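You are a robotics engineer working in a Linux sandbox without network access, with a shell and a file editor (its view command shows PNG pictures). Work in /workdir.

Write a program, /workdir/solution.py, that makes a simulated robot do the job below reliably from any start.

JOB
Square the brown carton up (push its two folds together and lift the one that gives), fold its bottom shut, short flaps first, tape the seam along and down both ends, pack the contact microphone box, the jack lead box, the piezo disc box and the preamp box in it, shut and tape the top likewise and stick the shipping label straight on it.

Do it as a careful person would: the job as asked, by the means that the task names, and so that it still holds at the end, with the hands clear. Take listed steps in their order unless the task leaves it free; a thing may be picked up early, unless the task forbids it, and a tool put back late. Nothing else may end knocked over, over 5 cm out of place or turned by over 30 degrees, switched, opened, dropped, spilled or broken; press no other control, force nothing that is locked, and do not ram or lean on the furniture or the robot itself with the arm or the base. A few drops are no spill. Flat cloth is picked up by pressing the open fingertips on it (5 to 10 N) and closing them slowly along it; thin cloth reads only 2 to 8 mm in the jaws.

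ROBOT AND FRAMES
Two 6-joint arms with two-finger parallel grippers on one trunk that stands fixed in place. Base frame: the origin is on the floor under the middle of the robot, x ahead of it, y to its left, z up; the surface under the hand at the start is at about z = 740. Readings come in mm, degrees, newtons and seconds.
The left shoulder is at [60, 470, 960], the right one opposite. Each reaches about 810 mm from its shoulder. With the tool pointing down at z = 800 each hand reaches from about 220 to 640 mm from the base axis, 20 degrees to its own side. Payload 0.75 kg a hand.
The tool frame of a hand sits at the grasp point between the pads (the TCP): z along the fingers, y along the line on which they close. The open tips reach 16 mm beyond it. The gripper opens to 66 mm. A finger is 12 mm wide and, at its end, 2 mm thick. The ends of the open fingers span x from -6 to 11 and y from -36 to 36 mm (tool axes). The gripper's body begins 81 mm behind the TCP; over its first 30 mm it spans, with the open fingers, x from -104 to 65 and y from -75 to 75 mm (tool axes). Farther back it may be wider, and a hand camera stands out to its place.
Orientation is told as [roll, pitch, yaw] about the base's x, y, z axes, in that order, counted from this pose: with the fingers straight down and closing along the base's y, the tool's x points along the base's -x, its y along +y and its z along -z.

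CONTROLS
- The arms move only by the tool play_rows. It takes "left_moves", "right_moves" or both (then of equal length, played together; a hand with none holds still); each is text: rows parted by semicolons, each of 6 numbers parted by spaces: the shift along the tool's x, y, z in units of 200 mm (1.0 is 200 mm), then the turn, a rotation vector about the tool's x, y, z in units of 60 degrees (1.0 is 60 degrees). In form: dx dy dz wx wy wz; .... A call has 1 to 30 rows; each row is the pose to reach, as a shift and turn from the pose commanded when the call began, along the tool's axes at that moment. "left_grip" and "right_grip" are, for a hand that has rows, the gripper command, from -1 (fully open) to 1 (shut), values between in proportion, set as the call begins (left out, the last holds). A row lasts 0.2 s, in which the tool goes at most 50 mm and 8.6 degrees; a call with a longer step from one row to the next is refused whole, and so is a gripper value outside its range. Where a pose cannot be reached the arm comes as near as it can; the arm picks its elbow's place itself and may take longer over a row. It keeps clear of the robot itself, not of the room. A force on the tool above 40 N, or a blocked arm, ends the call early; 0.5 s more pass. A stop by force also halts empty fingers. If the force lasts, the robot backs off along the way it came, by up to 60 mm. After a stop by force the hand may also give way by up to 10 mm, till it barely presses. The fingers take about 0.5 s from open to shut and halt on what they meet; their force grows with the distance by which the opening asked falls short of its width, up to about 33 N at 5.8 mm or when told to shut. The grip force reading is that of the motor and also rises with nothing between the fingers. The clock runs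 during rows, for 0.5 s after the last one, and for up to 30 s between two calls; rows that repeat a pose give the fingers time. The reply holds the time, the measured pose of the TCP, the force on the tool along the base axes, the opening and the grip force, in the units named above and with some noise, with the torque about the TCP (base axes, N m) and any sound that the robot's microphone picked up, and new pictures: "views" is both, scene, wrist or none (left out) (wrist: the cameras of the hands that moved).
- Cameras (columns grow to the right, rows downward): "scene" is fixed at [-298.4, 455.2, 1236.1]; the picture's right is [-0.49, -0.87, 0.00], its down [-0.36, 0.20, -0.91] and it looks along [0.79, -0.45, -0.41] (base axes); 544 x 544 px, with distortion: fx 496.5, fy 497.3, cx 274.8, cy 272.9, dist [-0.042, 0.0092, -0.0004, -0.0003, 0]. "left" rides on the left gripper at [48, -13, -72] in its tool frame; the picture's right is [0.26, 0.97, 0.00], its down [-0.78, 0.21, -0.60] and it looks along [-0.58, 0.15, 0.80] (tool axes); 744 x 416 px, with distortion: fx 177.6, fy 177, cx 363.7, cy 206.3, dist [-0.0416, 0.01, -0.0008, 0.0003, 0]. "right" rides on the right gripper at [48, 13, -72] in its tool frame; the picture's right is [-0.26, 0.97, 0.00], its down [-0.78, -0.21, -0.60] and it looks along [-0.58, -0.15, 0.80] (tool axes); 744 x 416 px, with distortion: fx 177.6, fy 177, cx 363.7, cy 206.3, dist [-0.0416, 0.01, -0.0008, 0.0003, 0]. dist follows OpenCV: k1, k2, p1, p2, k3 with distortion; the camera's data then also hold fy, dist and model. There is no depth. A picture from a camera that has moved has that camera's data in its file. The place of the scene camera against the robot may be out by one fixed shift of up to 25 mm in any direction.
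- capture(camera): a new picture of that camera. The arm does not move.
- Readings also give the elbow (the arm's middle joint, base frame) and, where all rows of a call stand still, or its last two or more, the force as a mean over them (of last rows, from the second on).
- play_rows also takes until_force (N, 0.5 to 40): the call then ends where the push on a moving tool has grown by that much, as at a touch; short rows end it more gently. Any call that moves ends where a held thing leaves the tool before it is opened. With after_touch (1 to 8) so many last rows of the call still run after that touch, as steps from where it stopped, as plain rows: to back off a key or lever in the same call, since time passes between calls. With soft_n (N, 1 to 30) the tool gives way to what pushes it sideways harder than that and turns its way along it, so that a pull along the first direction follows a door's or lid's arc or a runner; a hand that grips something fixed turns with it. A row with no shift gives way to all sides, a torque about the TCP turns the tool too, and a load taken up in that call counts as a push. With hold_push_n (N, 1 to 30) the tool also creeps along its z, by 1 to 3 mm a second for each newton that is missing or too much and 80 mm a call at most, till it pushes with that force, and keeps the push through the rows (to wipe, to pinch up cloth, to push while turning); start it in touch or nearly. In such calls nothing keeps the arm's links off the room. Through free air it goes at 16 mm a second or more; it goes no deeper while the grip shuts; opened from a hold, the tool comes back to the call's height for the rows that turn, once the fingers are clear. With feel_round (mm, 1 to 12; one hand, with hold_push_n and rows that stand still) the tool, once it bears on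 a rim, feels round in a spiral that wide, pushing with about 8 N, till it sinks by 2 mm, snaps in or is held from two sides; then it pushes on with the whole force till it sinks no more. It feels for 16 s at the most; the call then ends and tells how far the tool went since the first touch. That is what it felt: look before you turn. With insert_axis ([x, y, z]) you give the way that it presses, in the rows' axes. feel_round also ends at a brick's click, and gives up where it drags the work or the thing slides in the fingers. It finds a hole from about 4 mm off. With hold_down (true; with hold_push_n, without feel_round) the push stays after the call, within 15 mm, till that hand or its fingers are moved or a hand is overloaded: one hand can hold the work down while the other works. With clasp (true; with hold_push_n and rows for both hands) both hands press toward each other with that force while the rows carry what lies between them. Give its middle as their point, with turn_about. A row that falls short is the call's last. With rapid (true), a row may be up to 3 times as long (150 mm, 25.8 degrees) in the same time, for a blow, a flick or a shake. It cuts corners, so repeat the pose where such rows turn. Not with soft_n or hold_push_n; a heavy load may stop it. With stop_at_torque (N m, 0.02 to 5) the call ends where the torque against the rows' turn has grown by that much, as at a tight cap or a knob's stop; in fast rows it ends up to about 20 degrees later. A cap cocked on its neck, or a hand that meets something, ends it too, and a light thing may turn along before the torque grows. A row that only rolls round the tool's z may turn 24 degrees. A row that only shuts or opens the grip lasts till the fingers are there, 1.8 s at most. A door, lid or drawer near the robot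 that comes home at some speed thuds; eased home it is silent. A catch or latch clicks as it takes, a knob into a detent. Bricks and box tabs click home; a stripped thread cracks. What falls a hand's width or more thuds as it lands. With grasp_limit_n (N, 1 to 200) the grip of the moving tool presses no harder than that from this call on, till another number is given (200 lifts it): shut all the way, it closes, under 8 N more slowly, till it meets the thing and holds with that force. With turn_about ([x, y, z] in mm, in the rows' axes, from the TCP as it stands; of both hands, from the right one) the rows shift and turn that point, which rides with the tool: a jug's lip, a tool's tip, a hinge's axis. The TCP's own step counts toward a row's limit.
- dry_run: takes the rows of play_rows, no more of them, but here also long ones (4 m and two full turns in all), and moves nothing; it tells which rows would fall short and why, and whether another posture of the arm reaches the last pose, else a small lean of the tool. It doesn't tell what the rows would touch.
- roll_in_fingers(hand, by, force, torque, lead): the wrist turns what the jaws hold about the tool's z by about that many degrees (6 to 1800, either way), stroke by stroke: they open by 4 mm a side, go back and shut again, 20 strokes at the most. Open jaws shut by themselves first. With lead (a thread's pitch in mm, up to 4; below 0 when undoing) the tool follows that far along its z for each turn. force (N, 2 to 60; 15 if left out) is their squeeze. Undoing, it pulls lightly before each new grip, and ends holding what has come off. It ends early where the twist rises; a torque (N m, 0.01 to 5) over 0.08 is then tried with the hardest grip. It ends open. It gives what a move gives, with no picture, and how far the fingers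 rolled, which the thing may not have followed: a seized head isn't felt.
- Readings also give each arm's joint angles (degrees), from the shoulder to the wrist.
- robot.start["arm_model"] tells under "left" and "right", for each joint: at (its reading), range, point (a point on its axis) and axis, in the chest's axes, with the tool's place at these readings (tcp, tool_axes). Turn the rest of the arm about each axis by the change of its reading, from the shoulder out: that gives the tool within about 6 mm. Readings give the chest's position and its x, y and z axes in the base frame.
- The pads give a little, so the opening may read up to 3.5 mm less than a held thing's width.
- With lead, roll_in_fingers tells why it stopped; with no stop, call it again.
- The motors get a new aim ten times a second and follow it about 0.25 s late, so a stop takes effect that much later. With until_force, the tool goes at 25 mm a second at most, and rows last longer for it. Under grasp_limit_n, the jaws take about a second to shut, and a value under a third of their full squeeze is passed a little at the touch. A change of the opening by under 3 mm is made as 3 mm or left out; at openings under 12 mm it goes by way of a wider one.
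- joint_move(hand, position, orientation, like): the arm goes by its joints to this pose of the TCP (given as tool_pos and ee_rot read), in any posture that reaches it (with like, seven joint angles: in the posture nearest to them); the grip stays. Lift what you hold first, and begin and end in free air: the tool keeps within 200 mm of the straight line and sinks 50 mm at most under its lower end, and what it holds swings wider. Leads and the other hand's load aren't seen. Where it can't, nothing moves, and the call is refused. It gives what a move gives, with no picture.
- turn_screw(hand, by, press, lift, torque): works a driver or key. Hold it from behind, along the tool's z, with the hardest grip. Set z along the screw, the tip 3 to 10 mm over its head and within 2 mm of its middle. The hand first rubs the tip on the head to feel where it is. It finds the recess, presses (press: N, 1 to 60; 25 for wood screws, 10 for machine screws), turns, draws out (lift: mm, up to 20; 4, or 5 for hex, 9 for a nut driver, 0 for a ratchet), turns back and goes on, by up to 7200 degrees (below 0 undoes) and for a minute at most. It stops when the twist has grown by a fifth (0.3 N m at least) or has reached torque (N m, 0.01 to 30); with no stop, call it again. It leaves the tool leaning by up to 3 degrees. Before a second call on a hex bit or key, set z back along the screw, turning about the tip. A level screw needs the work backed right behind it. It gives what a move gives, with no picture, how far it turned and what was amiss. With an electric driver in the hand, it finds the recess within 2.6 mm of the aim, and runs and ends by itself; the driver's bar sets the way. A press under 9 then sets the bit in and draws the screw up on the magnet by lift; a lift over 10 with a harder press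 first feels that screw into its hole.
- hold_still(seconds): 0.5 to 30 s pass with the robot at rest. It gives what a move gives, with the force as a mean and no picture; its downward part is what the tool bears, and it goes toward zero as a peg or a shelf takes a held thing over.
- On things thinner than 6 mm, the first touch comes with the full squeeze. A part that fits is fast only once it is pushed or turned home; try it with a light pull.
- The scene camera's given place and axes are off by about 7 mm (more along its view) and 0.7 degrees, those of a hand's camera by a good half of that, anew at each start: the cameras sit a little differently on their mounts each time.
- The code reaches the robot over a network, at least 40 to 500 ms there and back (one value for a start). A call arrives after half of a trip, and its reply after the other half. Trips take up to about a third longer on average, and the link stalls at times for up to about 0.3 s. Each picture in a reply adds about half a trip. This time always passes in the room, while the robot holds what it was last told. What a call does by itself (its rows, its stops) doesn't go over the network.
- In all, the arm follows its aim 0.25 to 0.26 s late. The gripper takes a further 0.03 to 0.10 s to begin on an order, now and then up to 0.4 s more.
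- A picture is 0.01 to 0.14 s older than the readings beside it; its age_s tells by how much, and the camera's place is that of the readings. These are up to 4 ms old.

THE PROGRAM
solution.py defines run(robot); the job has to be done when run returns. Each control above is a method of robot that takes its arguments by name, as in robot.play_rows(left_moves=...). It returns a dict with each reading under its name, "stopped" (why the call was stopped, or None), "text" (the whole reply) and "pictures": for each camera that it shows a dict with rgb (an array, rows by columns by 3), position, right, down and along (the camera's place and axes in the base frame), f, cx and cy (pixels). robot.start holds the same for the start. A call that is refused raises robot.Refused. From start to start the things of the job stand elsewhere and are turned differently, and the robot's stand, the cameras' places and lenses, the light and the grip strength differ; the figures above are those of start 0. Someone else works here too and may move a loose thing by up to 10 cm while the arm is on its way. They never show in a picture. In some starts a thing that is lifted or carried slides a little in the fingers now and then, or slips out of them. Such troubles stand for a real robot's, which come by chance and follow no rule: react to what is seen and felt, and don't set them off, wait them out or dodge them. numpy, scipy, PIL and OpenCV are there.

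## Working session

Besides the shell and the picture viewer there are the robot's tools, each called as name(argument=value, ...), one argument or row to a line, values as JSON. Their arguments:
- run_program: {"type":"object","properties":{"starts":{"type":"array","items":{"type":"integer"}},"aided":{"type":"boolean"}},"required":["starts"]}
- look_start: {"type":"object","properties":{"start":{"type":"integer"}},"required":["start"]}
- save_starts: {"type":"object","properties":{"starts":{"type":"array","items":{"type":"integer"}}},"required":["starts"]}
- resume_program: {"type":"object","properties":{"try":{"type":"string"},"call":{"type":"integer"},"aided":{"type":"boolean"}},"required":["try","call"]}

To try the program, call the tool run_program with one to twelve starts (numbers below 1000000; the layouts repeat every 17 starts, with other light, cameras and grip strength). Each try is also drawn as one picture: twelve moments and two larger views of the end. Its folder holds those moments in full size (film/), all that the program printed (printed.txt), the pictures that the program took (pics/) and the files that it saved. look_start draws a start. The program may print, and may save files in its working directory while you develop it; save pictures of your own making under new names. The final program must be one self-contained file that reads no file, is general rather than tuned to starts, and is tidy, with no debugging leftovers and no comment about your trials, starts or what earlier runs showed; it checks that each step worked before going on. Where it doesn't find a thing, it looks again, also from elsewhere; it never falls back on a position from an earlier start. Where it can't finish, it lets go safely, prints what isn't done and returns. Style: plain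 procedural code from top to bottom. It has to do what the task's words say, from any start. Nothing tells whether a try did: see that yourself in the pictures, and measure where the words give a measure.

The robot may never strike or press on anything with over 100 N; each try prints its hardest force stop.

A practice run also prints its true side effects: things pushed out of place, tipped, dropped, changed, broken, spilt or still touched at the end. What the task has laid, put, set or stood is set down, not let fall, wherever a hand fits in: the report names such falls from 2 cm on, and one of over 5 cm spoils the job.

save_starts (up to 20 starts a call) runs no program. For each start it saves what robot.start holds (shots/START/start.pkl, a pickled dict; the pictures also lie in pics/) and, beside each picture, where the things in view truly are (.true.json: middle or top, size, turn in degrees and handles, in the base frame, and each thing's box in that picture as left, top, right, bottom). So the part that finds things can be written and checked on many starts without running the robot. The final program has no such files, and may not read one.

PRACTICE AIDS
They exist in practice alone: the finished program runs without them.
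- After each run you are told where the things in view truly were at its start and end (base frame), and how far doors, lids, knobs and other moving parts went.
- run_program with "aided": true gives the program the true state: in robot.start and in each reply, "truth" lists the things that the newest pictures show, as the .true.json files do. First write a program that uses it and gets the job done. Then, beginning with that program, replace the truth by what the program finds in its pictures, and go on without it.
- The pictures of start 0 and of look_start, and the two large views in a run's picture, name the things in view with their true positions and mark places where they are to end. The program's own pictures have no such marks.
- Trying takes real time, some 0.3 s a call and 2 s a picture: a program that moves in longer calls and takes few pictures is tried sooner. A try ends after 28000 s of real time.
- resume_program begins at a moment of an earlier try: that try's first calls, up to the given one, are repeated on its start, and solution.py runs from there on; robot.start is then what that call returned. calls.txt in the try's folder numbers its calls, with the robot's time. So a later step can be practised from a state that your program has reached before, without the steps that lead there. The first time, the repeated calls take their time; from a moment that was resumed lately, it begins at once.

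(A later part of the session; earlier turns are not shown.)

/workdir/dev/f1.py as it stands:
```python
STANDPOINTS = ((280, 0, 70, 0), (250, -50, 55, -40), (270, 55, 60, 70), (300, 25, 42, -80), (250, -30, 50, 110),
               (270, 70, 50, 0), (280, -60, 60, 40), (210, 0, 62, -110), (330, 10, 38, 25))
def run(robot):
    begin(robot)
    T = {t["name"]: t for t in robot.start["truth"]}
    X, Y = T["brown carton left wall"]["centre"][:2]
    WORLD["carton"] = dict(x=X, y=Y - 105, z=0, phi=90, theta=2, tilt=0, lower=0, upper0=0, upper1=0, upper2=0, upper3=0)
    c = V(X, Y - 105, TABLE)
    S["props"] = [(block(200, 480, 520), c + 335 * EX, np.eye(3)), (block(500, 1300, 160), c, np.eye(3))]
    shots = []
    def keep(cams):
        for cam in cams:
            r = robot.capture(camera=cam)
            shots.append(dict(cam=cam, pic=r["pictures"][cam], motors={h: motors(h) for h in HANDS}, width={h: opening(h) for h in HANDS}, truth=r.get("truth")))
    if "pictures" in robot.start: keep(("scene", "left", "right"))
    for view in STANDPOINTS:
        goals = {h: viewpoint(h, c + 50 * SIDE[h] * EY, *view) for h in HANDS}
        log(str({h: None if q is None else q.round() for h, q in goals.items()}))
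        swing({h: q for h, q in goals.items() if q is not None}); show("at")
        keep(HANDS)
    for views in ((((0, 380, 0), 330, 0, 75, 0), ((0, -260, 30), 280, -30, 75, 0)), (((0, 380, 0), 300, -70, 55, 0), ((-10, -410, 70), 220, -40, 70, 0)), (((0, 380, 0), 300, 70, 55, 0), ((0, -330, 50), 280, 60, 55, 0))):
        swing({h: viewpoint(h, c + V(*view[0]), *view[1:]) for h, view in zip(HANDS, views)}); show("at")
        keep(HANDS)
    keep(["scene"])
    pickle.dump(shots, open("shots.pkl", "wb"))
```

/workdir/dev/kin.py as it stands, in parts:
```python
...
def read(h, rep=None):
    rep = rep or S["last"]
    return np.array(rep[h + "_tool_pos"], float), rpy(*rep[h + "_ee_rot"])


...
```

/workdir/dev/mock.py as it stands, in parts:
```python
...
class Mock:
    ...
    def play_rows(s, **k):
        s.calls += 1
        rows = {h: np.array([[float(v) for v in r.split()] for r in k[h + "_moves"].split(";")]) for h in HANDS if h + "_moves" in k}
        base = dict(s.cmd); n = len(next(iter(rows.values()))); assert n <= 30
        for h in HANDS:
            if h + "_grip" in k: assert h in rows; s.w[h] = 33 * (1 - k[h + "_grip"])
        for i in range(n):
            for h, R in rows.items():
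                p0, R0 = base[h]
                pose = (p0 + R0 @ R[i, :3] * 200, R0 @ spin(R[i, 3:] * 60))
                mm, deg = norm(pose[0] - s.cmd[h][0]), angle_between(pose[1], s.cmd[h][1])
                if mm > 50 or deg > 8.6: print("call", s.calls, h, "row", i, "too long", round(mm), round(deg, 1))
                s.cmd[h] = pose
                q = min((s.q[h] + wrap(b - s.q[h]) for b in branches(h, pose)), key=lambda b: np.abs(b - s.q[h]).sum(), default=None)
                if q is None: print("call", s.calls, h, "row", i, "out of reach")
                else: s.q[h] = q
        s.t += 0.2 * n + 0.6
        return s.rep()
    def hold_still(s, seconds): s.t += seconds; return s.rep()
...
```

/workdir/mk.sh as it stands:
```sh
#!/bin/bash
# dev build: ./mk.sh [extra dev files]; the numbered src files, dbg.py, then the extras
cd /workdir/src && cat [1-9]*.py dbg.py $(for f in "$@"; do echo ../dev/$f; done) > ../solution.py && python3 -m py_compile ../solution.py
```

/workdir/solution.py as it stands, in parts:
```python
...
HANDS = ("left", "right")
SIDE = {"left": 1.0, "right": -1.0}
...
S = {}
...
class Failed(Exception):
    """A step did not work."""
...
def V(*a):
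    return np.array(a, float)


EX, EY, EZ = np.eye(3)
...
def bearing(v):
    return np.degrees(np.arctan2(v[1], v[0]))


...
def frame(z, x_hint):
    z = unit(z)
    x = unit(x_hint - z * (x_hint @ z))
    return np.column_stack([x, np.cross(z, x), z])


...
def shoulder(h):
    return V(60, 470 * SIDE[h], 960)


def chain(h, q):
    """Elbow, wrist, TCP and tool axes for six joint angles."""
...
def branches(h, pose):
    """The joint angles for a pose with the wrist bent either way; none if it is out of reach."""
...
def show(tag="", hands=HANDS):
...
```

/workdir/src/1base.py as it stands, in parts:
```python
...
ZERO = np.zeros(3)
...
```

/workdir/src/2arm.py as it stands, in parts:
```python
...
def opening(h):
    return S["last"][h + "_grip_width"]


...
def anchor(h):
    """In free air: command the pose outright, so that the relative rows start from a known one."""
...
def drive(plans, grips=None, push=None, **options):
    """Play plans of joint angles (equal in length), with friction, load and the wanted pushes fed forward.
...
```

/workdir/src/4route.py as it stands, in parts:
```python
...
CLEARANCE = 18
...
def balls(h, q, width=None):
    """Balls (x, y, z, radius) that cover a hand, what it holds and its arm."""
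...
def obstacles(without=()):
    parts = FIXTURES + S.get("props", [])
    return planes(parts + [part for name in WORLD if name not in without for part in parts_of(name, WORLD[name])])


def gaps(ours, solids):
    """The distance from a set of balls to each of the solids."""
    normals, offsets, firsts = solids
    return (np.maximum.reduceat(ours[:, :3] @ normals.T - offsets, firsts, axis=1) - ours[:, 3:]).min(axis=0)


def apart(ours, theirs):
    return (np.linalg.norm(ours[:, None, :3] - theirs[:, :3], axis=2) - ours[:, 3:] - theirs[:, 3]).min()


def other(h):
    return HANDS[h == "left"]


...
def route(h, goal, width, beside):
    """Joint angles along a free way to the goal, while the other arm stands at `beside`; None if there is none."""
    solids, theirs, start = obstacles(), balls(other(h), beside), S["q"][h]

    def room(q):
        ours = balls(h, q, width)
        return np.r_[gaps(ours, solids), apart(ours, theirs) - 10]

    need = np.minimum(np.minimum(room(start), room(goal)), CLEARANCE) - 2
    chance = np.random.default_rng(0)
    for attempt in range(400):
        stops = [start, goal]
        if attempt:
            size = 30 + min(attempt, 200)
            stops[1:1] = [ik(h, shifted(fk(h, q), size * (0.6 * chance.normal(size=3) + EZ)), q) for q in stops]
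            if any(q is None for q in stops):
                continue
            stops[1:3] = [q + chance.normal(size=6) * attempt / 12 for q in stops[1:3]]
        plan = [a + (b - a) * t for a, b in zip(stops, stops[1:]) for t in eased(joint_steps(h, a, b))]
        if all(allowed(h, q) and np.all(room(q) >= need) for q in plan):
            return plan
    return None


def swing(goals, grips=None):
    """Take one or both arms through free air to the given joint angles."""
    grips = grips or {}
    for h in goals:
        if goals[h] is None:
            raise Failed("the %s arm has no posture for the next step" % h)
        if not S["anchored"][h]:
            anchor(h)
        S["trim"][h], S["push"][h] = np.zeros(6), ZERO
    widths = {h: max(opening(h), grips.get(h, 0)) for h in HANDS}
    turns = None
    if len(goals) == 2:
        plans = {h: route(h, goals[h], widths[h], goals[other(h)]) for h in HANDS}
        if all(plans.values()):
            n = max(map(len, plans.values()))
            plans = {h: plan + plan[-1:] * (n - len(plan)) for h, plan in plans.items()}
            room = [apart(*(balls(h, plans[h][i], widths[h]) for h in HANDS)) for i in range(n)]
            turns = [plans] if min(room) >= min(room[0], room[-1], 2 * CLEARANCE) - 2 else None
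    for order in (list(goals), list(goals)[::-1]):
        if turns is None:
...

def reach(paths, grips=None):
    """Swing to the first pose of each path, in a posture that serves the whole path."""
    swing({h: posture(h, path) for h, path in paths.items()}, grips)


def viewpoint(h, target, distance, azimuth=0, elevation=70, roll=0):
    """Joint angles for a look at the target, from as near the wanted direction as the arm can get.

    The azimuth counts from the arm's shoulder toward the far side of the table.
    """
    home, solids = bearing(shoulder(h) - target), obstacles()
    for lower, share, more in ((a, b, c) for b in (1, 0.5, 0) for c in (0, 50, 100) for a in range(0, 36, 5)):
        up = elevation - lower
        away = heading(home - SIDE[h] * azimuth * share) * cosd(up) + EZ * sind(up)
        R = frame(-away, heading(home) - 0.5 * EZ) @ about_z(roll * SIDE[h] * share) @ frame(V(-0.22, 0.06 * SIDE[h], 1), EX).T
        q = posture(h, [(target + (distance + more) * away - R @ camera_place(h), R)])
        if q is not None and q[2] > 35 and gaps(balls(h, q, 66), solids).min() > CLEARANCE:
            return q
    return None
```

run_program(
  starts=[2,0,10,12,16],
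  aided=true,
)

```text
start 2: the program crashed; ended at 60 s after 30 calls; force stops 0; side effects: none; picture: runs/053_start2/film.png
truly, at the start (base frame, mm): contact microphone box middle [626.0, 345.0, 767.0], turned 122.0 degrees; brown carton inside top [432.0, 85.0, 818.0], turned -90.0 degrees; jack lead box middle [378.0, 418.0, 765.0], turned 158.0 degrees; piezo disc box middle [503.0, 290.0, 763.0], turned -22.0 degrees; preamp box middle [370.0, 242.0, 762.0], turned 78.0 degrees; shipping label middle [504.0, -426.0, 815.0], turned -98.0 degrees; brown carton back bottom flap middle [388.0, -65.0, 751.0], turned to 0.0 degrees (shut 90.0, open 0.0); brown carton front bottom flap middle [388.0, 85.0, 742.0], turned to 0.0 degrees (shut 90.0, open 0.0); brown carton left bottom flap middle [392.0, 115.0, 748.0], turned to 0.0 degrees (shut 90.0, open 0.0); order board middle [503.0, 354.0, 744.0], turned -93.0 degrees; brown carton back wall middle [475.0, -65.0, 751.0], turned to 178.0 degrees (shut 90.0, open 0.0); brown carton left wall middle [475.0, 115.0, 748.0], turned to 2.0 degrees (shut 90.0, open 0.0); brown carton left top flap middle [557.0, 115.0, 748.0], turned to 0.0 degrees (shut 90.0, open 0.0); brown carton back top flap middle [561.0, -65.0, 751.0], turned to 0.0 degrees (shut 90.0, open 0.0); brown carton front top flap middle [561.0, 85.0, 742.0], turned to 0.0 degrees (shut 90.0, open 0.0); red tape gun middle [498.0, -258.0, 769.0], turned 6.0 degrees
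truly, at the end (base frame, mm): brown carton middle [475.0, 85.0, 742.0], turned -90.0 degrees; contact microphone box middle [626.0, 345.0, 767.0], turned 122.0 degrees; brown carton inside top [432.0, 85.0, 818.0], turned -90.0 degrees; jack lead box middle [378.0, 418.0, 765.0], turned 158.0 degrees; piezo disc box middle [503.0, 290.0, 763.0], turned -22.0 degrees; preamp box middle [370.0, 242.0, 762.0], turned 78.0 degrees; shipping label middle [504.0, -426.0, 815.0], turned -98.0 degrees; brown carton back bottom flap middle [388.0, -65.0, 751.0], turned to 0.0 degrees (shut 90.0, open 0.0); brown carton front bottom flap middle [388.0, 85.0, 742.0], turned to 0.0 degrees (shut 90.0, open 0.0); brown carton back wall middle [475.0, -65.0, 751.0], turned to 178.0 degrees (shut 90.0, open 0.0); brown carton left bottom flap middle [392.0, 115.0, 748.0], turned to 0.0 degrees (shut 90.0, open 0.0); brown carton left wall middle [475.0, 115.0, 748.0], turned to 2.0 degrees (shut 90.0, open 0.0); brown carton back top flap middle [561.0, -65.0, 751.0], turned to 0.0 degrees (shut 90.0, open 0.0); red tape gun middle [498.0, -258.0, 769.0], turned 6.0 degrees; brown carton front top flap middle [561.0, 85.0, 742.0], turned to 0.0 degrees (shut 90.0, open 0.0); brown carton left top flap middle [557.0, 115.0, 748.0], turned to 0.0 degrees (shut 90.0, open 0.0)
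truly, parts that move: brown carton back bottom flap turns from 90 (shut) to 0 (open) degrees: 0 at the start, 0 to 0 on the way, 0 at the end; brown carton front bottom flap turns from 90 (shut) to 0 (open) degrees: 0 at the start, 0 to 0 on the way, 0 at the end; brown carton left bottom flap turns from 90 (shut) to 0 (open) degrees: 0 at the start, 0 to 0 on the way, 0 at the end; brown carton back wall turns from 90 (shut) to 0 (open) degrees: 178 at the start, 178 to 178 on the way, 178 at the end; brown carton left wall turns from 90 (shut) to 0 (open) degrees: 2 at the start, 2 to 2 on the way, 2 at the end; brown carton left top flap turns from 90 (shut) to 0 (open) degrees: 0 at the start, 0 to 0 on the way, 0 at the end; brown carton back top flap turns from 90 (shut) to 0 (open) degrees: 0 at the start, 0 to 0 on the way, 0 at the end; brown carton front top flap turns from 90 (shut) to 0 (open) degrees: 0 at the start, 0 to 0 on the way, 0 at the end
Traceback (most recent call last):
  File "solution.py", line 564, in run
    swing({h: q for h, q in goals.items() if q is not None}); show("at")
    ~~~~~^^^^^^^^^^^^^^^^^^^^^^^^^^^^^^^^^^^^^^^^^^^^^^^^^^^
  File "solution.py", line 489, in swing
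    raise Failed("the %s arm did not get where it was sent" % h)
<run_path>.Failed: the right arm did not get where it was sent

start 0: the program crashed; ended at 44 s after 25 calls; force stops 0; side effects: none; picture: runs/053_start0/film.png
truly, at the start (base frame, mm): brown carton middle [424.0, 85.0, 742.0], turned -90.0 degrees; contact microphone box middle [418.0, 416.0, 767.0], turned 76.0 degrees; brown carton inside top [382.0, 85.0, 818.0], turned -90.0 degrees; jack lead box middle [453.0, 251.0, 764.0], turned -176.0 degrees; piezo disc box middle [603.0, 314.0, 762.0], turned 47.0 degrees; preamp box middle [312.0, 270.0, 766.0], turned 41.0 degrees; shipping label middle [427.0, -441.0, 815.0], turned -84.0 degrees; brown carton back bottom flap middle [338.0, -65.0, 751.0], turned to 0.0 degrees (shut 90.0, open 0.0); brown carton back wall middle [425.0, -65.0, 751.0], turned to 178.0 degrees (shut 90.0, open 0.0); brown carton right bottom flap middle [342.0, -95.0, 744.0], turned to -0.0 degrees (shut 90.0, open 0.0); brown carton front bottom flap middle [338.0, 85.0, 742.0], turned to 0.0 degrees (shut 90.0, open 0.0); brown carton left bottom flap middle [342.0, 115.0, 748.0], turned to 0.0 degrees (shut 90.0, open 0.0); brown carton back top flap middle [511.0, -65.0, 751.0], turned to 0.0 degrees (shut 90.0, open 0.0); brown carton left wall middle [424.0, 115.0, 748.0], turned to 2.0 degrees (shut 90.0, open 0.0); brown carton front top flap middle [511.0, 85.0, 742.0], turned to 0.0 degrees (shut 90.0, open 0.0); brown carton left top flap middle [507.0, 115.0, 748.0], turned to 0.0 degrees (shut 90.0, open 0.0)
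truly, at the end (base frame, mm): brown carton middle [424.0, 85.0, 742.0], turned -90.0 degrees; contact microphone box middle [418.0, 416.0, 767.0], turned 76.0 degrees; brown carton inside top [382.0, 85.0, 818.0], turned -90.0 degrees; jack lead box middle [453.0, 251.0, 764.0], turned -176.0 degrees; piezo disc box middle [603.0, 314.0, 762.0], turned 47.0 degrees; preamp box middle [312.0, 270.0, 766.0], turned 41.0 degrees; shipping label middle [427.0, -441.0, 815.0], turned -84.0 degrees; brown carton back wall middle [425.0, -65.0, 751.0], turned to 178.0 degrees (shut 90.0, open 0.0); brown carton back bottom flap middle [338.0, -65.0, 751.0], turned to 0.0 degrees (shut 90.0, open 0.0); brown carton right bottom flap middle [342.0, -95.0, 744.0], turned to -0.0 degrees (shut 90.0, open 0.0); brown carton back top flap middle [511.0, -65.0, 751.0], turned to 0.0 degrees (shut 90.0, open 0.0); brown carton left wall middle [424.0, 115.0, 748.0], turned to 2.0 degrees (shut 90.0, open 0.0); brown carton left bottom flap middle [342.0, 115.0, 748.0], turned to 0.0 degrees (shut 90.0, open 0.0); brown carton left top flap middle [507.0, 115.0, 748.0], turned to 0.0 degrees (shut 90.0, open 0.0); brown carton front bottom flap middle [338.0, 85.0, 742.0], turned to 0.0 degrees (shut 90.0, open 0.0); brown carton front top flap middle [511.0, 85.0, 742.0], turned to 0.0 degrees (shut 90.0, open 0.0)
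truly, parts that move: brown carton back bottom flap turns from 90 (shut) to 0 (open) degrees: 0 at the start, 0 to 0 on the way, 0 at the end; brown carton back wall turns from 90 (shut) to 0 (open) degrees: 178 at the start, 178 to 178 on the way, 178 at the end; brown carton right bottom flap turns from 90 (shut) to 0 (open) degrees: -0 at the start, -0 to -0 on the way, -0 at the end; brown carton front bottom flap turns from 90 (shut) to 0 (open) degrees: 0 at the start, 0 to 0 on the way, 0 at the end; brown carton left bottom flap turns from 90 (shut) to 0 (open) degrees: 0 at the start, 0 to 0 on the way, 0 at the end; brown carton back top flap turns from 90 (shut) to 0 (open) degrees: 0 at the start, 0 to 0 on the way, 0 at the end; brown carton left wall turns from 90 (shut) to 0 (open) degrees: 2 at the start, 2 to 2 on the way, 2 at the end; brown carton front top flap turns from 90 (shut) to 0 (open) degrees: 0 at the start, 0 to 0 on the way, 0 at the end
Traceback (most recent call last):
  File "solution.py", line 564, in run
    swing({h: q for h, q in goals.items() if q is not None}); show("at")
    ~~~~~^^^^^^^^^^^^^^^^^^^^^^^^^^^^^^^^^^^^^^^^^^^^^^^^^^^
  File "solution.py", line 489, in swing
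    raise Failed("the %s arm did not get where it was sent" % h)
<run_path>.Failed: the left arm did not get where it was sent

start 10: the program crashed; ended at 11 s after 9 calls; force stops 0; side effects: none; picture: runs/053_start10/film.png
truly, at the start (base frame, mm): brown carton middle [425.0, -15.0, 742.0], turned -90.0 degrees; contact microphone box middle [393.0, 276.0, 767.0], turned -123.0 degrees; brown carton inside top [382.0, -15.0, 818.0], turned -90.0 degrees; jack lead box middle [429.0, 400.0, 762.0], turned -75.0 degrees; piezo disc box middle [526.0, 189.0, 763.0], turned 155.0 degrees; preamp box middle [357.0, 180.0, 765.0], turned 8.0 degrees; shipping label middle [453.0, -523.0, 815.0], turned -86.0 degrees; brown carton back bottom flap middle [338.0, -165.0, 751.0], turned to 0.0 degrees (shut 90.0, open 0.0); brown carton front bottom flap middle [338.0, -15.0, 742.0], turned to 0.0 degrees (shut 90.0, open 0.0); brown carton left bottom flap middle [342.0, 15.0, 748.0], turned to 0.0 degrees (shut 90.0, open 0.0); brown carton back wall middle [425.0, -165.0, 751.0], turned to 178.0 degrees (shut 90.0, open 0.0); order board middle [432.0, 271.0, 744.0], turned -106.0 degrees; brown carton left wall middle [425.0, 15.0, 748.0], turned to 2.0 degrees (shut 90.0, open 0.0); brown carton back top flap middle [511.0, -165.0, 751.0], turned to 0.0 degrees (shut 90.0, open 0.0); brown carton front top flap middle [511.0, -15.0, 742.0], turned to 0.0 degrees (shut 90.0, open 0.0); brown carton left top flap middle [507.0, 15.0, 748.0], turned to 0.0 degrees (shut 90.0, open 0.0)
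truly, at the end (base frame, mm): brown carton middle [425.0, -15.0, 742.0], turned -90.0 degrees; contact microphone box middle [393.0, 276.0, 767.0], turned -123.0 degrees; brown carton inside top [382.0, -15.0, 818.0], turned -90.0 degrees; jack lead box middle [429.0, 400.0, 762.0], turned -75.0 degrees; piezo disc box middle [526.0, 189.0, 763.0], turned 155.0 degrees; preamp box middle [357.0, 180.0, 765.0], turned 8.0 degrees; shipping label middle [453.0, -523.0, 815.0], turned -86.0 degrees; brown carton back bottom flap middle [338.0, -165.0, 751.0], turned to 0.0 degrees (shut 90.0, open 0.0); brown carton back wall middle [425.0, -165.0, 751.0], turned to 178.0 degrees (shut 90.0, open 0.0); brown carton left bottom flap middle [342.0, 15.0, 748.0], turned to 0.0 degrees (shut 90.0, open 0.0); brown carton front bottom flap middle [338.0, -15.0, 742.0], turned to 0.0 degrees (shut 90.0, open 0.0); brown carton left wall middle [425.0, 15.0, 748.0], turned to 2.0 degrees (shut 90.0, open 0.0); brown carton back top flap middle [511.0, -165.0, 751.0], turned to 0.0 degrees (shut 90.0, open 0.0); brown carton left top flap middle [507.0, 15.0, 748.0], turned to 0.0 degrees (shut 90.0, open 0.0); brown carton front top flap middle [511.0, -15.0, 742.0], turned to 0.0 degrees (shut 90.0, open 0.0); red tape gun middle [445.0, -365.0, 769.0], turned 10.0 degrees
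truly, parts that move: brown carton back bottom flap turns from 90 (shut) to 0 (open) degrees: 0 at the start, 0 to 0 on the way, 0 at the end; brown carton front bottom flap turns from 90 (shut) to 0 (open) degrees: 0 at the start, 0 to 0 on the way, 0 at the end; brown carton left bottom flap turns from 90 (shut) to 0 (open) degrees: 0 at the start, 0 to 0 on the way, 0 at the end; brown carton back wall turns from 90 (shut) to 0 (open) degrees: 178 at the start, 178 to 178 on the way, 178 at the end; brown carton left wall turns from 90 (shut) to 0 (open) degrees: 2 at the start, 2 to 2 on the way, 2 at the end; brown carton back top flap turns from 90 (shut) to 0 (open) degrees: 0 at the start, 0 to 0 on the way, 0 at the end; brown carton front top flap turns from 90 (shut) to 0 (open) degrees: 0 at the start, 0 to 0 on the way, 0 at the end; brown carton left top flap turns from 90 (shut) to 0 (open) degrees: 0 at the start, 0 to 0 on the way, 0 at the end
Traceback (most recent call last):
  File "solution.py", line 564, in run
    swing({h: q for h, q in goals.items() if q is not None}); show("at")
    ~~~~~^^^^^^^^^^^^^^^^^^^^^^^^^^^^^^^^^^^^^^^^^^^^^^^^^^^
  File "solution.py", line 489, in swing
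    raise Failed("the %s arm did not get where it was sent" % h)
<run_path>.Failed: the left arm did not get where it was sent

start 12: the program crashed; ended at 69 s after 29 calls; force stops 0; side effects: none; picture: runs/053_start12/film.png
truly, at the start (base frame, mm): brown carton middle [424.0, 35.0, 742.0], turned -90.0 degrees; contact microphone box middle [587.0, 382.0, 766.0], turned 121.0 degrees; brown carton inside top [382.0, 35.0, 818.0], turned -90.0 degrees; jack lead box middle [401.0, 325.0, 765.0], turned 145.0 degrees; piezo disc box middle [305.0, 426.0, 761.0], turned -165.0 degrees; preamp box middle [280.0, 212.0, 763.0], turned 18.0 degrees; shipping label middle [451.0, -479.0, 815.0], turned -102.0 degrees; brown carton front bottom flap middle [338.0, 35.0, 742.0], turned to 0.0 degrees (shut 90.0, open 0.0); brown carton left bottom flap middle [342.0, 65.0, 748.0], turned to 0.0 degrees (shut 90.0, open 0.0); brown carton back bottom flap middle [338.0, -115.0, 751.0], turned to 0.0 degrees (shut 90.0, open 0.0); brown carton left wall middle [424.0, 65.0, 748.0], turned to 2.0 degrees (shut 90.0, open 0.0); brown carton back wall middle [425.0, -115.0, 751.0], turned to 178.0 degrees (shut 90.0, open 0.0); brown carton left top flap middle [507.0, 65.0, 748.0], turned to 0.0 degrees (shut 90.0, open 0.0); brown carton front top flap middle [511.0, 35.0, 742.0], turned to 0.0 degrees (shut 90.0, open 0.0); brown carton back top flap middle [511.0, -115.0, 751.0], turned to 0.0 degrees (shut 90.0, open 0.0); order board middle [433.0, 324.0, 744.0], turned -86.0 degrees
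truly, at the end (base frame, mm): brown carton middle [424.0, 35.0, 742.0], turned -90.0 degrees; contact microphone box middle [587.0, 382.0, 766.0], turned 121.0 degrees; brown carton inside top [382.0, 35.0, 818.0], turned -90.0 degrees; jack lead box middle [401.0, 325.0, 765.0], turned 145.0 degrees; piezo disc box middle [305.0, 426.0, 761.0], turned -165.0 degrees; preamp box middle [280.0, 212.0, 763.0], turned 18.0 degrees; shipping label middle [451.0, -479.0, 815.0], turned -102.0 degrees; brown carton back bottom flap middle [338.0, -115.0, 751.0], turned to 0.0 degrees (shut 90.0, open 0.0); brown carton front bottom flap middle [338.0, 35.0, 742.0], turned to 0.0 degrees (shut 90.0, open 0.0); brown carton left bottom flap middle [342.0, 65.0, 748.0], turned to 0.0 degrees (shut 90.0, open 0.0); brown carton back wall middle [425.0, -115.0, 751.0], turned to 178.0 degrees (shut 90.0, open 0.0); brown carton left wall middle [424.0, 65.0, 748.0], turned to 2.0 degrees (shut 90.0, open 0.0); brown carton back top flap middle [511.0, -115.0, 751.0], turned to 0.0 degrees (shut 90.0, open 0.0); brown carton front top flap middle [511.0, 35.0, 742.0], turned to 0.0 degrees (shut 90.0, open 0.0); brown carton left top flap middle [507.0, 65.0, 748.0], turned to 0.0 degrees (shut 90.0, open 0.0); red tape gun middle [437.0, -312.0, 769.0], turned 4.0 degrees
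truly, parts that move: brown carton front bottom flap turns from 90 (shut) to 0 (open) degrees: 0 at the start, 0 to 0 on the way, 0 at the end; brown carton left bottom flap turns from 90 (shut) to 0 (open) degrees: 0 at the start, 0 to 0 on the way, 0 at the end; brown carton back bottom flap turns from 90 (shut) to 0 (open) degrees: 0 at the start, 0 to 0 on the way, 0 at the end; brown carton left wall turns from 90 (shut) to 0 (open) degrees: 2 at the start, 2 to 2 on the way, 2 at the end; brown carton back wall turns from 90 (shut) to 0 (open) degrees: 178 at the start, 178 to 178 on the way, 178 at the end; brown carton left top flap turns from 90 (shut) to 0 (open) degrees: 0 at the start, 0 to 0 on the way, 0 at the end; brown carton front top flap turns from 90 (shut) to 0 (open) degrees: 0 at the start, 0 to 0 on the way, 0 at the end; brown carton back top flap turns from 90 (shut) to 0 (open) degrees: 0 at the start, 0 to 0 on the way, 0 at the end
Traceback (most recent call last):
  File "solution.py", line 564, in run
    swing({h: q for h, q in goals.items() if q is not None}); show("at")
    ~~~~~^^^^^^^^^^^^^^^^^^^^^^^^^^^^^^^^^^^^^^^^^^^^^^^^^^^
  File "solution.py", line 489, in swing
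    raise Failed("the %s arm did not get where it was sent" % h)
<run_path>.Failed: the left arm did not get where it was sent

start 16: the program crashed; ended at 14 s after 9 calls; force stops 0; side effects: none; picture: runs/053_start16/film.png
truly, at the start (base frame, mm): brown carton middle [475.0, 35.0, 742.0], turned -90.0 degrees; contact microphone box middle [512.0, 381.0, 767.0], turned -77.0 degrees; brown carton inside top [432.0, 35.0, 818.0], turned -90.0 degrees; jack lead box middle [381.0, 328.0, 765.0], turned -28.0 degrees; piezo disc box middle [637.0, 232.0, 761.0], turned 45.0 degrees; preamp box middle [499.0, 203.0, 764.0], turned 88.0 degrees; shipping label middle [454.0, -485.0, 815.0], turned -79.0 degrees; brown carton back bottom flap middle [388.0, -115.0, 751.0], turned to 0.0 degrees (shut 90.0, open 0.0); brown carton front bottom flap middle [388.0, 35.0, 742.0], turned to 0.0 degrees (shut 90.0, open 0.0); brown carton left bottom flap middle [392.0, 65.0, 748.0], turned to 0.0 degrees (shut 90.0, open 0.0); brown carton back wall middle [475.0, -115.0, 751.0], turned to 178.0 degrees (shut 90.0, open 0.0); order board middle [502.0, 316.0, 744.0], turned -78.0 degrees; brown carton left wall middle [475.0, 65.0, 748.0], turned to 2.0 degrees (shut 90.0, open 0.0); brown carton back top flap middle [561.0, -115.0, 751.0], turned to 0.0 degrees (shut 90.0, open 0.0); brown carton front top flap middle [561.0, 35.0, 742.0], turned to 0.0 degrees (shut 90.0, open 0.0); brown carton left top flap middle [557.0, 65.0, 748.0], turned to 0.0 degrees (shut 90.0, open 0.0)
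truly, at the end (base frame, mm): brown carton middle [475.0, 35.0, 742.0], turned -90.0 degrees; contact microphone box middle [512.0, 381.0, 767.0], turned -77.0 degrees; brown carton inside top [432.0, 35.0, 818.0], turned -90.0 degrees; jack lead box middle [381.0, 328.0, 765.0], turned -28.0 degrees; piezo disc box middle [637.0, 232.0, 761.0], turned 45.0 degrees; preamp box middle [499.0, 203.0, 764.0], turned 88.0 degrees; shipping label middle [454.0, -485.0, 815.0], turned -79.0 degrees; brown carton back bottom flap middle [388.0, -115.0, 751.0], turned to 0.0 degrees (shut 90.0, open 0.0); brown carton back wall middle [475.0, -115.0, 751.0], turned to 178.0 degrees (shut 90.0, open 0.0); brown carton left wall middle [475.0, 65.0, 748.0], turned to 2.0 degrees (shut 90.0, open 0.0); brown carton left bottom flap middle [392.0, 65.0, 748.0], turned to 0.0 degrees (shut 90.0, open 0.0); brown carton front bottom flap middle [388.0, 35.0, 742.0], turned to 0.0 degrees (shut 90.0, open 0.0); brown carton back top flap middle [561.0, -115.0, 751.0], turned to 0.0 degrees (shut 90.0, open 0.0); brown carton left top flap middle [557.0, 65.0, 748.0], turned to 0.0 degrees (shut 90.0, open 0.0); brown carton front top flap middle [561.0, 35.0, 742.0], turned to 0.0 degrees (shut 90.0, open 0.0); red tape gun middle [477.0, -323.0, 769.0], turned 6.0 degrees
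truly, parts that move: brown carton back bottom flap turns from 90 (shut) to 0 (open) degrees: 0 at the start, 0 to 0 on the way, 0 at the end; brown carton front bottom flap turns from 90 (shut) to 0 (open) degrees: 0 at the start, 0 to 0 on the way, 0 at the end; brown carton left bottom flap turns from 90 (shut) to 0 (open) degrees: 0 at the start, 0 to 0 on the way, 0 at the end; brown carton back wall turns from 90 (shut) to 0 (open) degrees: 178 at the start, 178 to 178 on the way, 178 at the end; brown carton left wall turns from 90 (shut) to 0 (open) degrees: 2 at the start, 2 to 2 on the way, 2 at the end; brown carton back top flap turns from 90 (shut) to 0 (open) degrees: 0 at the start, 0 to 0 on the way, 0 at the end; brown carton front top flap turns from 90 (shut) to 0 (open) degrees: 0 at the start, 0 to 0 on the way, 0 at the end; brown carton left top flap turns from 90 (shut) to 0 (open) degrees: 0 at the start, 0 to 0 on the way, 0 at the end
Traceback (most recent call last):
  File "solution.py", line 564, in run
    swing({h: q for h, q in goals.items() if q is not None}); show("at")
    ~~~~~^^^^^^^^^^^^^^^^^^^^^^^^^^^^^^^^^^^^^^^^^^^^^^^^^^^
  File "solution.py", line 489, in swing
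    raise Failed("the %s arm did not get where it was sent" % h)
<run_path>.Failed: the left arm did not get where it was sent
```

```bash
cd /workdir; ls -d runs/053*; grep -h '!!' runs/053*/log.txt | head; grep '^at' runs/053_start2/log.txt
```

```text
runs/053_start0
runs/053_start10
runs/053_start12
runs/053_start16
runs/053_start2
   !! 44.3 left hand out of reach, approached as far as the arm can: row 13 (row 13: the arm would meet the other arm; short by 7.0 mm and 2.0 degrees)
   !! 10.9 left hand out of reach, approached as far as the arm can: row 13 (row 13: the arm would meet the other arm; short by 15.0 mm and 6.0 degrees)
   !! 68.7 left hand out of reach, approached as far as the arm can: row 12 (row 12: the arm would meet the other arm; short by 15.0 mm and 0.0 degrees)
   !! 13.9 left hand out of reach, approached as far as the arm can: row 12 (row 12: the arm would meet the other arm; short by 6.0 mm and 4.0 degrees)
   !! 60.4 right hand out of reach, approached as far as the arm can: row 11 (row 11: the arm would meet the other arm; short by 7.0 mm and 3.0 degrees)
at t=9.0 | l [440,105,924] off [-1,0,-9] F [-5,4,0] w 65.9 | r [453,-74,918] off [-2,0,-20] F [12,13,0] w 65.9
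at t=14.4 | l [416,79,878] off [12,19,-19] F [4,6,-3] w 65.3 | r [374,-38,880] off [-3,2,-2] F [-8,-10,9] w 65.1
at t=27.6 | l [486,157,895] off [-1,2,-10] F [-1,0,0] w 65.9 | r [481,-108,909] off [-3,-2,-11] F [-10,-6,0] w 65.9
at t=35.5 | l [425,267,898] off [-4,0,-10] F [6,-1,-3] w 65.9 | r [431,-249,900] off [-3,-1,-8] F [2,0,3] w 65.9
at t=44.9 | l [326,84,885] off [7,12,-12] F [0,9,5] w 65.9 | r [331,-70,884] off [11,-14,-12] F [-2,-18,2] w 65.9
at t=51.8 | l [477,168,888] off [-3,1,-11] F [0,-1,3] w 65.9 | r [477,-161,879] off [-3,-1,-10] F [1,0,4] w 65.9
```

```bash
cd /workdir && python3 - <<'E'
s=open('src/4route.py').read()
s=s.replace('def viewpoint(h, target, distance, azimuth=0, elevation=70, roll=0):','def viewpoint(h, beside, target, distance, azimuth=0, elevation=70, roll=0):')
s=s.replace('''    The azimuth counts from the arm's shoulder toward the far side of the table.
    """
    home, solids = bearing(shoulder(h) - target), obstacles()''','''    The azimuth counts from the arm's shoulder toward the far side of the table. The other arm stands at `beside`.
    """
    home, solids, theirs = bearing(shoulder(h) - target), obstacles(), balls(other(h), beside, 66)''')
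s=s.replace('''        if q is not None and q[2] > 35 and gaps(balls(h, q, 66), solids).min() > CLEARANCE:
            return q
    return None
''','''        if q is not None and q[2] > 35:
            ours = balls(h, q, 66)
            if gaps(ours, solids).min() > CLEARANCE and apart(ours, theirs) > 50:
                return q
    return None


def turn_to(views):
    """Bring the hands' cameras to their views, each given by the arguments of viewpoint."""
    goals = {}
    for h, view in views.items():
        q = viewpoint(h, goals.get(other(h), parked(other(h)) if other(h) in views else S["q"][other(h)]), *view)
        goals[h] = parked(h) if q is None else q
    swing(goals)


def parked(h):
    return branches(h, (V(340, 330 * SIDE[h], 1000), frame(-EZ, -EX)))[0]
''')
s=s.replace('''    turns = None
    if len(goals) == 2:''','''    if apart(*(balls(h, goals.get(h, S["q"][h]), widths[h]) for h in HANDS)) < 5:
        raise Failed("the arms would meet")
    turns = None
    if len(goals) == 2:''')
open('src/4route.py','w').write(s)
s=open('dev/f1.py').read()
i=s.index('    for view in STAND'); j=s.index('        keep(HANDS)')
s=s[:i]+'''    for i in range(len(STANDPOINTS)):
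        turn_to({h: (c + 70 * SIDE[h] * EY, *STANDPOINTS[i - 3 * (h == "left")]) for h in HANDS[::(-1) ** i]}); show("at")
'''+s[j:]
s=s.replace('swing({h: viewpoint(h, c + V(*view[0]), *view[1:]) for h, view in zip(HANDS, views)})','turn_to({h: (c + V(*view[0]), *view[1:]) for h, view in zip(HANDS, views)})')
open('dev/f1.py','w').write(s)
s=open('dev/mock.py').read()
s=s.replace('''        s.t += 0.2 * n + 0.6
''','''            worst = min(worst, apart(*(balls(h, s.q[h], s.w[h]) for h in HANDS)))
        if worst < 15: print("call", s.calls, "hands within %.0f" % worst)
        s.t += 0.2 * n + 0.6
''').replace("base = dict(s.cmd);","worst = 1e9; base = dict(s.cmd);")
open('dev/mock.py','w').write(s)
E
./mk.sh f1.py && python3 dev/mock.py 0 2 10 12 16 && cut -c1-120 /tmp/mock/log.txt | tail -12
cat > dev/a17.py <<'E'
import sys
exec(open("/workdir/solution.py").read())
np.set_printoptions(precision=2,suppress=True,linewidth=200)
def grav(h,q):
    def U(q):
        e,w,p,R=chain(h,q)
        return 9.81e-3*(0.8*(0.69*e[2])+0.75*(e[2]+w[2])/2+0.75*(w+R@V(-12,0,85))[2])
    return np.array([(U(q+d)-U(q))/np.radians(.01) for d in np.eye(6)*.01])
rows=[(f.split('/')[-2],json.loads(l)) for p in sys.argv[1:] for f in sorted(glob.glob('/workdir/runs/%s/servo.jsonl'%p)) for l in open(f)]
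rows=[(f,r) for f,r in rows if r['anchored'] and not r['stop'] and not any(r['push'])]
E=np.array([V(*r['qc'])-r['qm'] for f,r in rows]); W=np.array([r['way'] for f,r in rows]); G=np.array([grav(r['h'],V(*r['qm'])) for f,r in rows])
ok=np.abs(E).max(1)<2.5; print(len(rows),ok.sum())
for j in range(6):
    m=ok&(np.abs(W[:,j])>.99); A=np.c_[W[m,j],W[m,j]*np.abs(G[m,j]),G[m,j],np.ones(m.sum())]
    r=least_squares(lambda x:np.r_[A@x-E[m,j],x*.05],np.zeros(4),loss='soft_l1',f_scale=.1)
    print(j,m.sum(),'g %.1f..%.1f'%(G[m,j].min(),G[m,j].max()),r.x,'res %.3f'%np.std(r.fun),'mad %.3f'%np.median(np.abs(r.fun)))
E
python3 dev/a17.py '053*'
```

```text
mock 0 ok: 16 calls, t=73, cpu 0.8
call 2 hands within -62
call 3 hands within -53
mock 2 ok: 16 calls, t=75, cpu 0.8
mock 10 ok: 17 calls, t=72, cpu 0.8
call 3 hands within -36
call 4 hands within -29
mock 12 ok: 18 calls, t=84, cpu 1.4
mock 16 ok: 15 calls, t=68, cpu 1.0
at t=3.0 | l [384,37,917] off [1,-3,-2] F [0,0,0] w 66.0 | r [426,-165,930] off [0,-1,2] F [0,0,0] w 66.0
at t=8.2 | l [426,123,892] off [0,2,3] F [0,0,0] w 66.0 | r [404,-105,894] off [0,1,-2] F [0,0,0] w 66.0
at t=13.4 | l [378,179,921] off [0,2,2] F [0,0,0] w 66.0 | r [479,-176,917] off [1,0,-2] F [0,0,0] w 66.0
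at t=19.0 | l [456,66,930] off [1,2,-8] F [0,0,0] w 66.0 | r [415,-315,910] off [0,-1,2] F [0,0,0] w 66.0
at t=28.2 | l [375,31,940] off [-1,0,3] F [0,0,0] w 66.0 | r [306,-111,881] off [0,4,-2] F [0,0,0] w 66.0
at t=34.8 | l [486,93,917] off [1,-3,-2] F [0,0,0] w 66.0 | r [470,-216,893] off [-2,1,-6] F [0,0,0] w 66.0
at t=42.6 | l [434,239,911] off [-2,1,3] F [0,0,0] w 66.0 | r [398,-50,913] off [0,0,-3] F [0,0,0] w 66.0
at t=53.6 | l [318,48,890] off [-2,1,-6] F [0,0,0] w 66.0 | r [415,-199,883] off [-1,-3,-6] F [0,0,0] w 66.0
at t=58.6 | l [480,168,935] off [1,0,-2] F [0,0,0] w 66.0 | r [364,-249,920] off [0,-3,1] F [0,0,0] w 66.0
at t=62.4 | l [442,361,990] off [-3,3,1] F [0,0,0] w 66.0 | r [457,-292,968] off [2,-2,-2] F [0,0,0] w 66.0
at t=64.8 | l [429,241,931] off [1,-1,-1] F [0,0,0] w 66.0 | r [456,-432,953] off [-1,-2,2] F [0,0,0] w 66.0
at t=68.4 | l [502,460,923] off [1,0,-2] F [0,0,0] w 66.0 | r [476,-478,959] off [1,0,-1] F [0,0,0] w 66.0
50 40
0 40 g 0.0..0.0 [ 0.24 -0.    0.    0.05] res 0.695 mad 0.086
1 40 g -9.0..-4.5 [ 0.11  0.1   0.15 -0.12] res 0.490 mad 0.107
2 39 g -3.5..-2.3 [ 1.03 -0.24  0.01 -0.35] res 0.274 mad 0.084
3 39 g -0.4..0.4 [-0.01  0.28  0.73  0.06] res 0.186 mad 0.113
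4 39 g -0.2..0.3 [ 0.11  0.46  0.68 -0.04] res 0.220 mad 0.116
5 39 g -0.1..0.0 [ 0.17 -1.51  1.62 -0.01] res 0.395 mad 0.075
```

```bash
cd /workdir && python3 - <<'E'
s=open('src/4route.py').read()
i=s.index('def swing'); j=s.index('def reach')
s=s[:i]+'''def schedule(goals, widths):
    """Plans that bring the arms to their goals, together or else one after the other; None if there are none."""
    if len(goals) == 2:
        plans = {h: route(h, goals[h], widths[h], goals[other(h)]) for h in HANDS}
        if all(plans.values()):
            n = max(map(len, plans.values()))
            plans = {h: [S["q"][h]] + plan + plan[-1:] * (n - len(plan)) for h, plan in plans.items()}
            room = [apart(*(balls(h, plans[h][i], widths[h]) for h in HANDS)) for i in range(n + 1)]
            if min(room) >= min(room[0], room[-1], 2 * CLEARANCE) - 2:
                return [{h: plan[1:] for h, plan in plans.items()}]
    for order in (list(goals), list(goals)[::-1]):
        besides = (S["q"][other(order[0])], goals[order[0]])
        turns = [{h: route(h, goals[h], widths[h], beside)} for h, beside in zip(order, besides)]
        if all(plan for plans in turns for plan in plans.values()):
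            return turns
    return None


def swing(goals, grips=None):
    """Take one or both arms through free air to the given joint angles."""
    grips = grips or {}
    for h in goals:
        if goals[h] is None:
            raise Failed("the %s arm has no posture for the next step" % h)
        if not S["anchored"][h]:
            anchor(h)
        S["trim"][h], S["push"][h] = np.zeros(6), ZERO
    widths = {h: max(opening(h), grips.get(h, 0)) for h in HANDS}
    turns = schedule(goals, widths)
    for h in HANDS:
        if turns is None and len(goals) == 2:
            for plans in schedule({h: parked(h)}, widths) or []:
                drive(plans)
            turns = schedule(goals, widths)
    if turns is None:
        raise Failed("there is no free way for the arms")
    for plans in turns:
        if not drive(plans, {h: grips[h] for h in plans if h in grips}):
            raise Failed("an arm was stopped on its way")


'''+s[j:]
s=s.replace('''    need = np.minimum(np.minimum(room(start), room(goal)), CLEARANCE) - 2
''','''    if room(goal)[-1] < 0:
        return None
    need = np.minimum(np.minimum(room(start), room(goal)), CLEARANCE) - 2
''')
open('src/4route.py','w').write(s)
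s=open('dev/f1.py').read()
s=s.replace('    if "pictures" in','    import atexit; atexit.register(lambda: pickle.dump(shots, open("shots.pkl", "wb")))\n    if "pictures" in')
open('dev/f1.py','w').write(s)
E
./mk.sh f1.py && python3 dev/mock.py 0 1 2 3 5 7 9 10 11 12 16
```

```text
mock 0 ok: 16 calls, t=73, cpu 0.7
mock 1 ok: 15 calls, t=70, cpu 0.9
mock 2 ok: 16 calls, t=75, cpu 0.8
mock 3 ok: 16 calls, t=72, cpu 0.7
mock 5 ok: 16 calls, t=73, cpu 0.8
mock 7 ok: 15 calls, t=68, cpu 0.8
mock 9 ok: 16 calls, t=73, cpu 0.7
mock 10 ok: 17 calls, t=72, cpu 0.8
mock 11 ok: 17 calls, t=72, cpu 0.8
mock 12 ok: 18 calls, t=79, cpu 1.1
mock 16 ok: 15 calls, t=68, cpu 0.9
```

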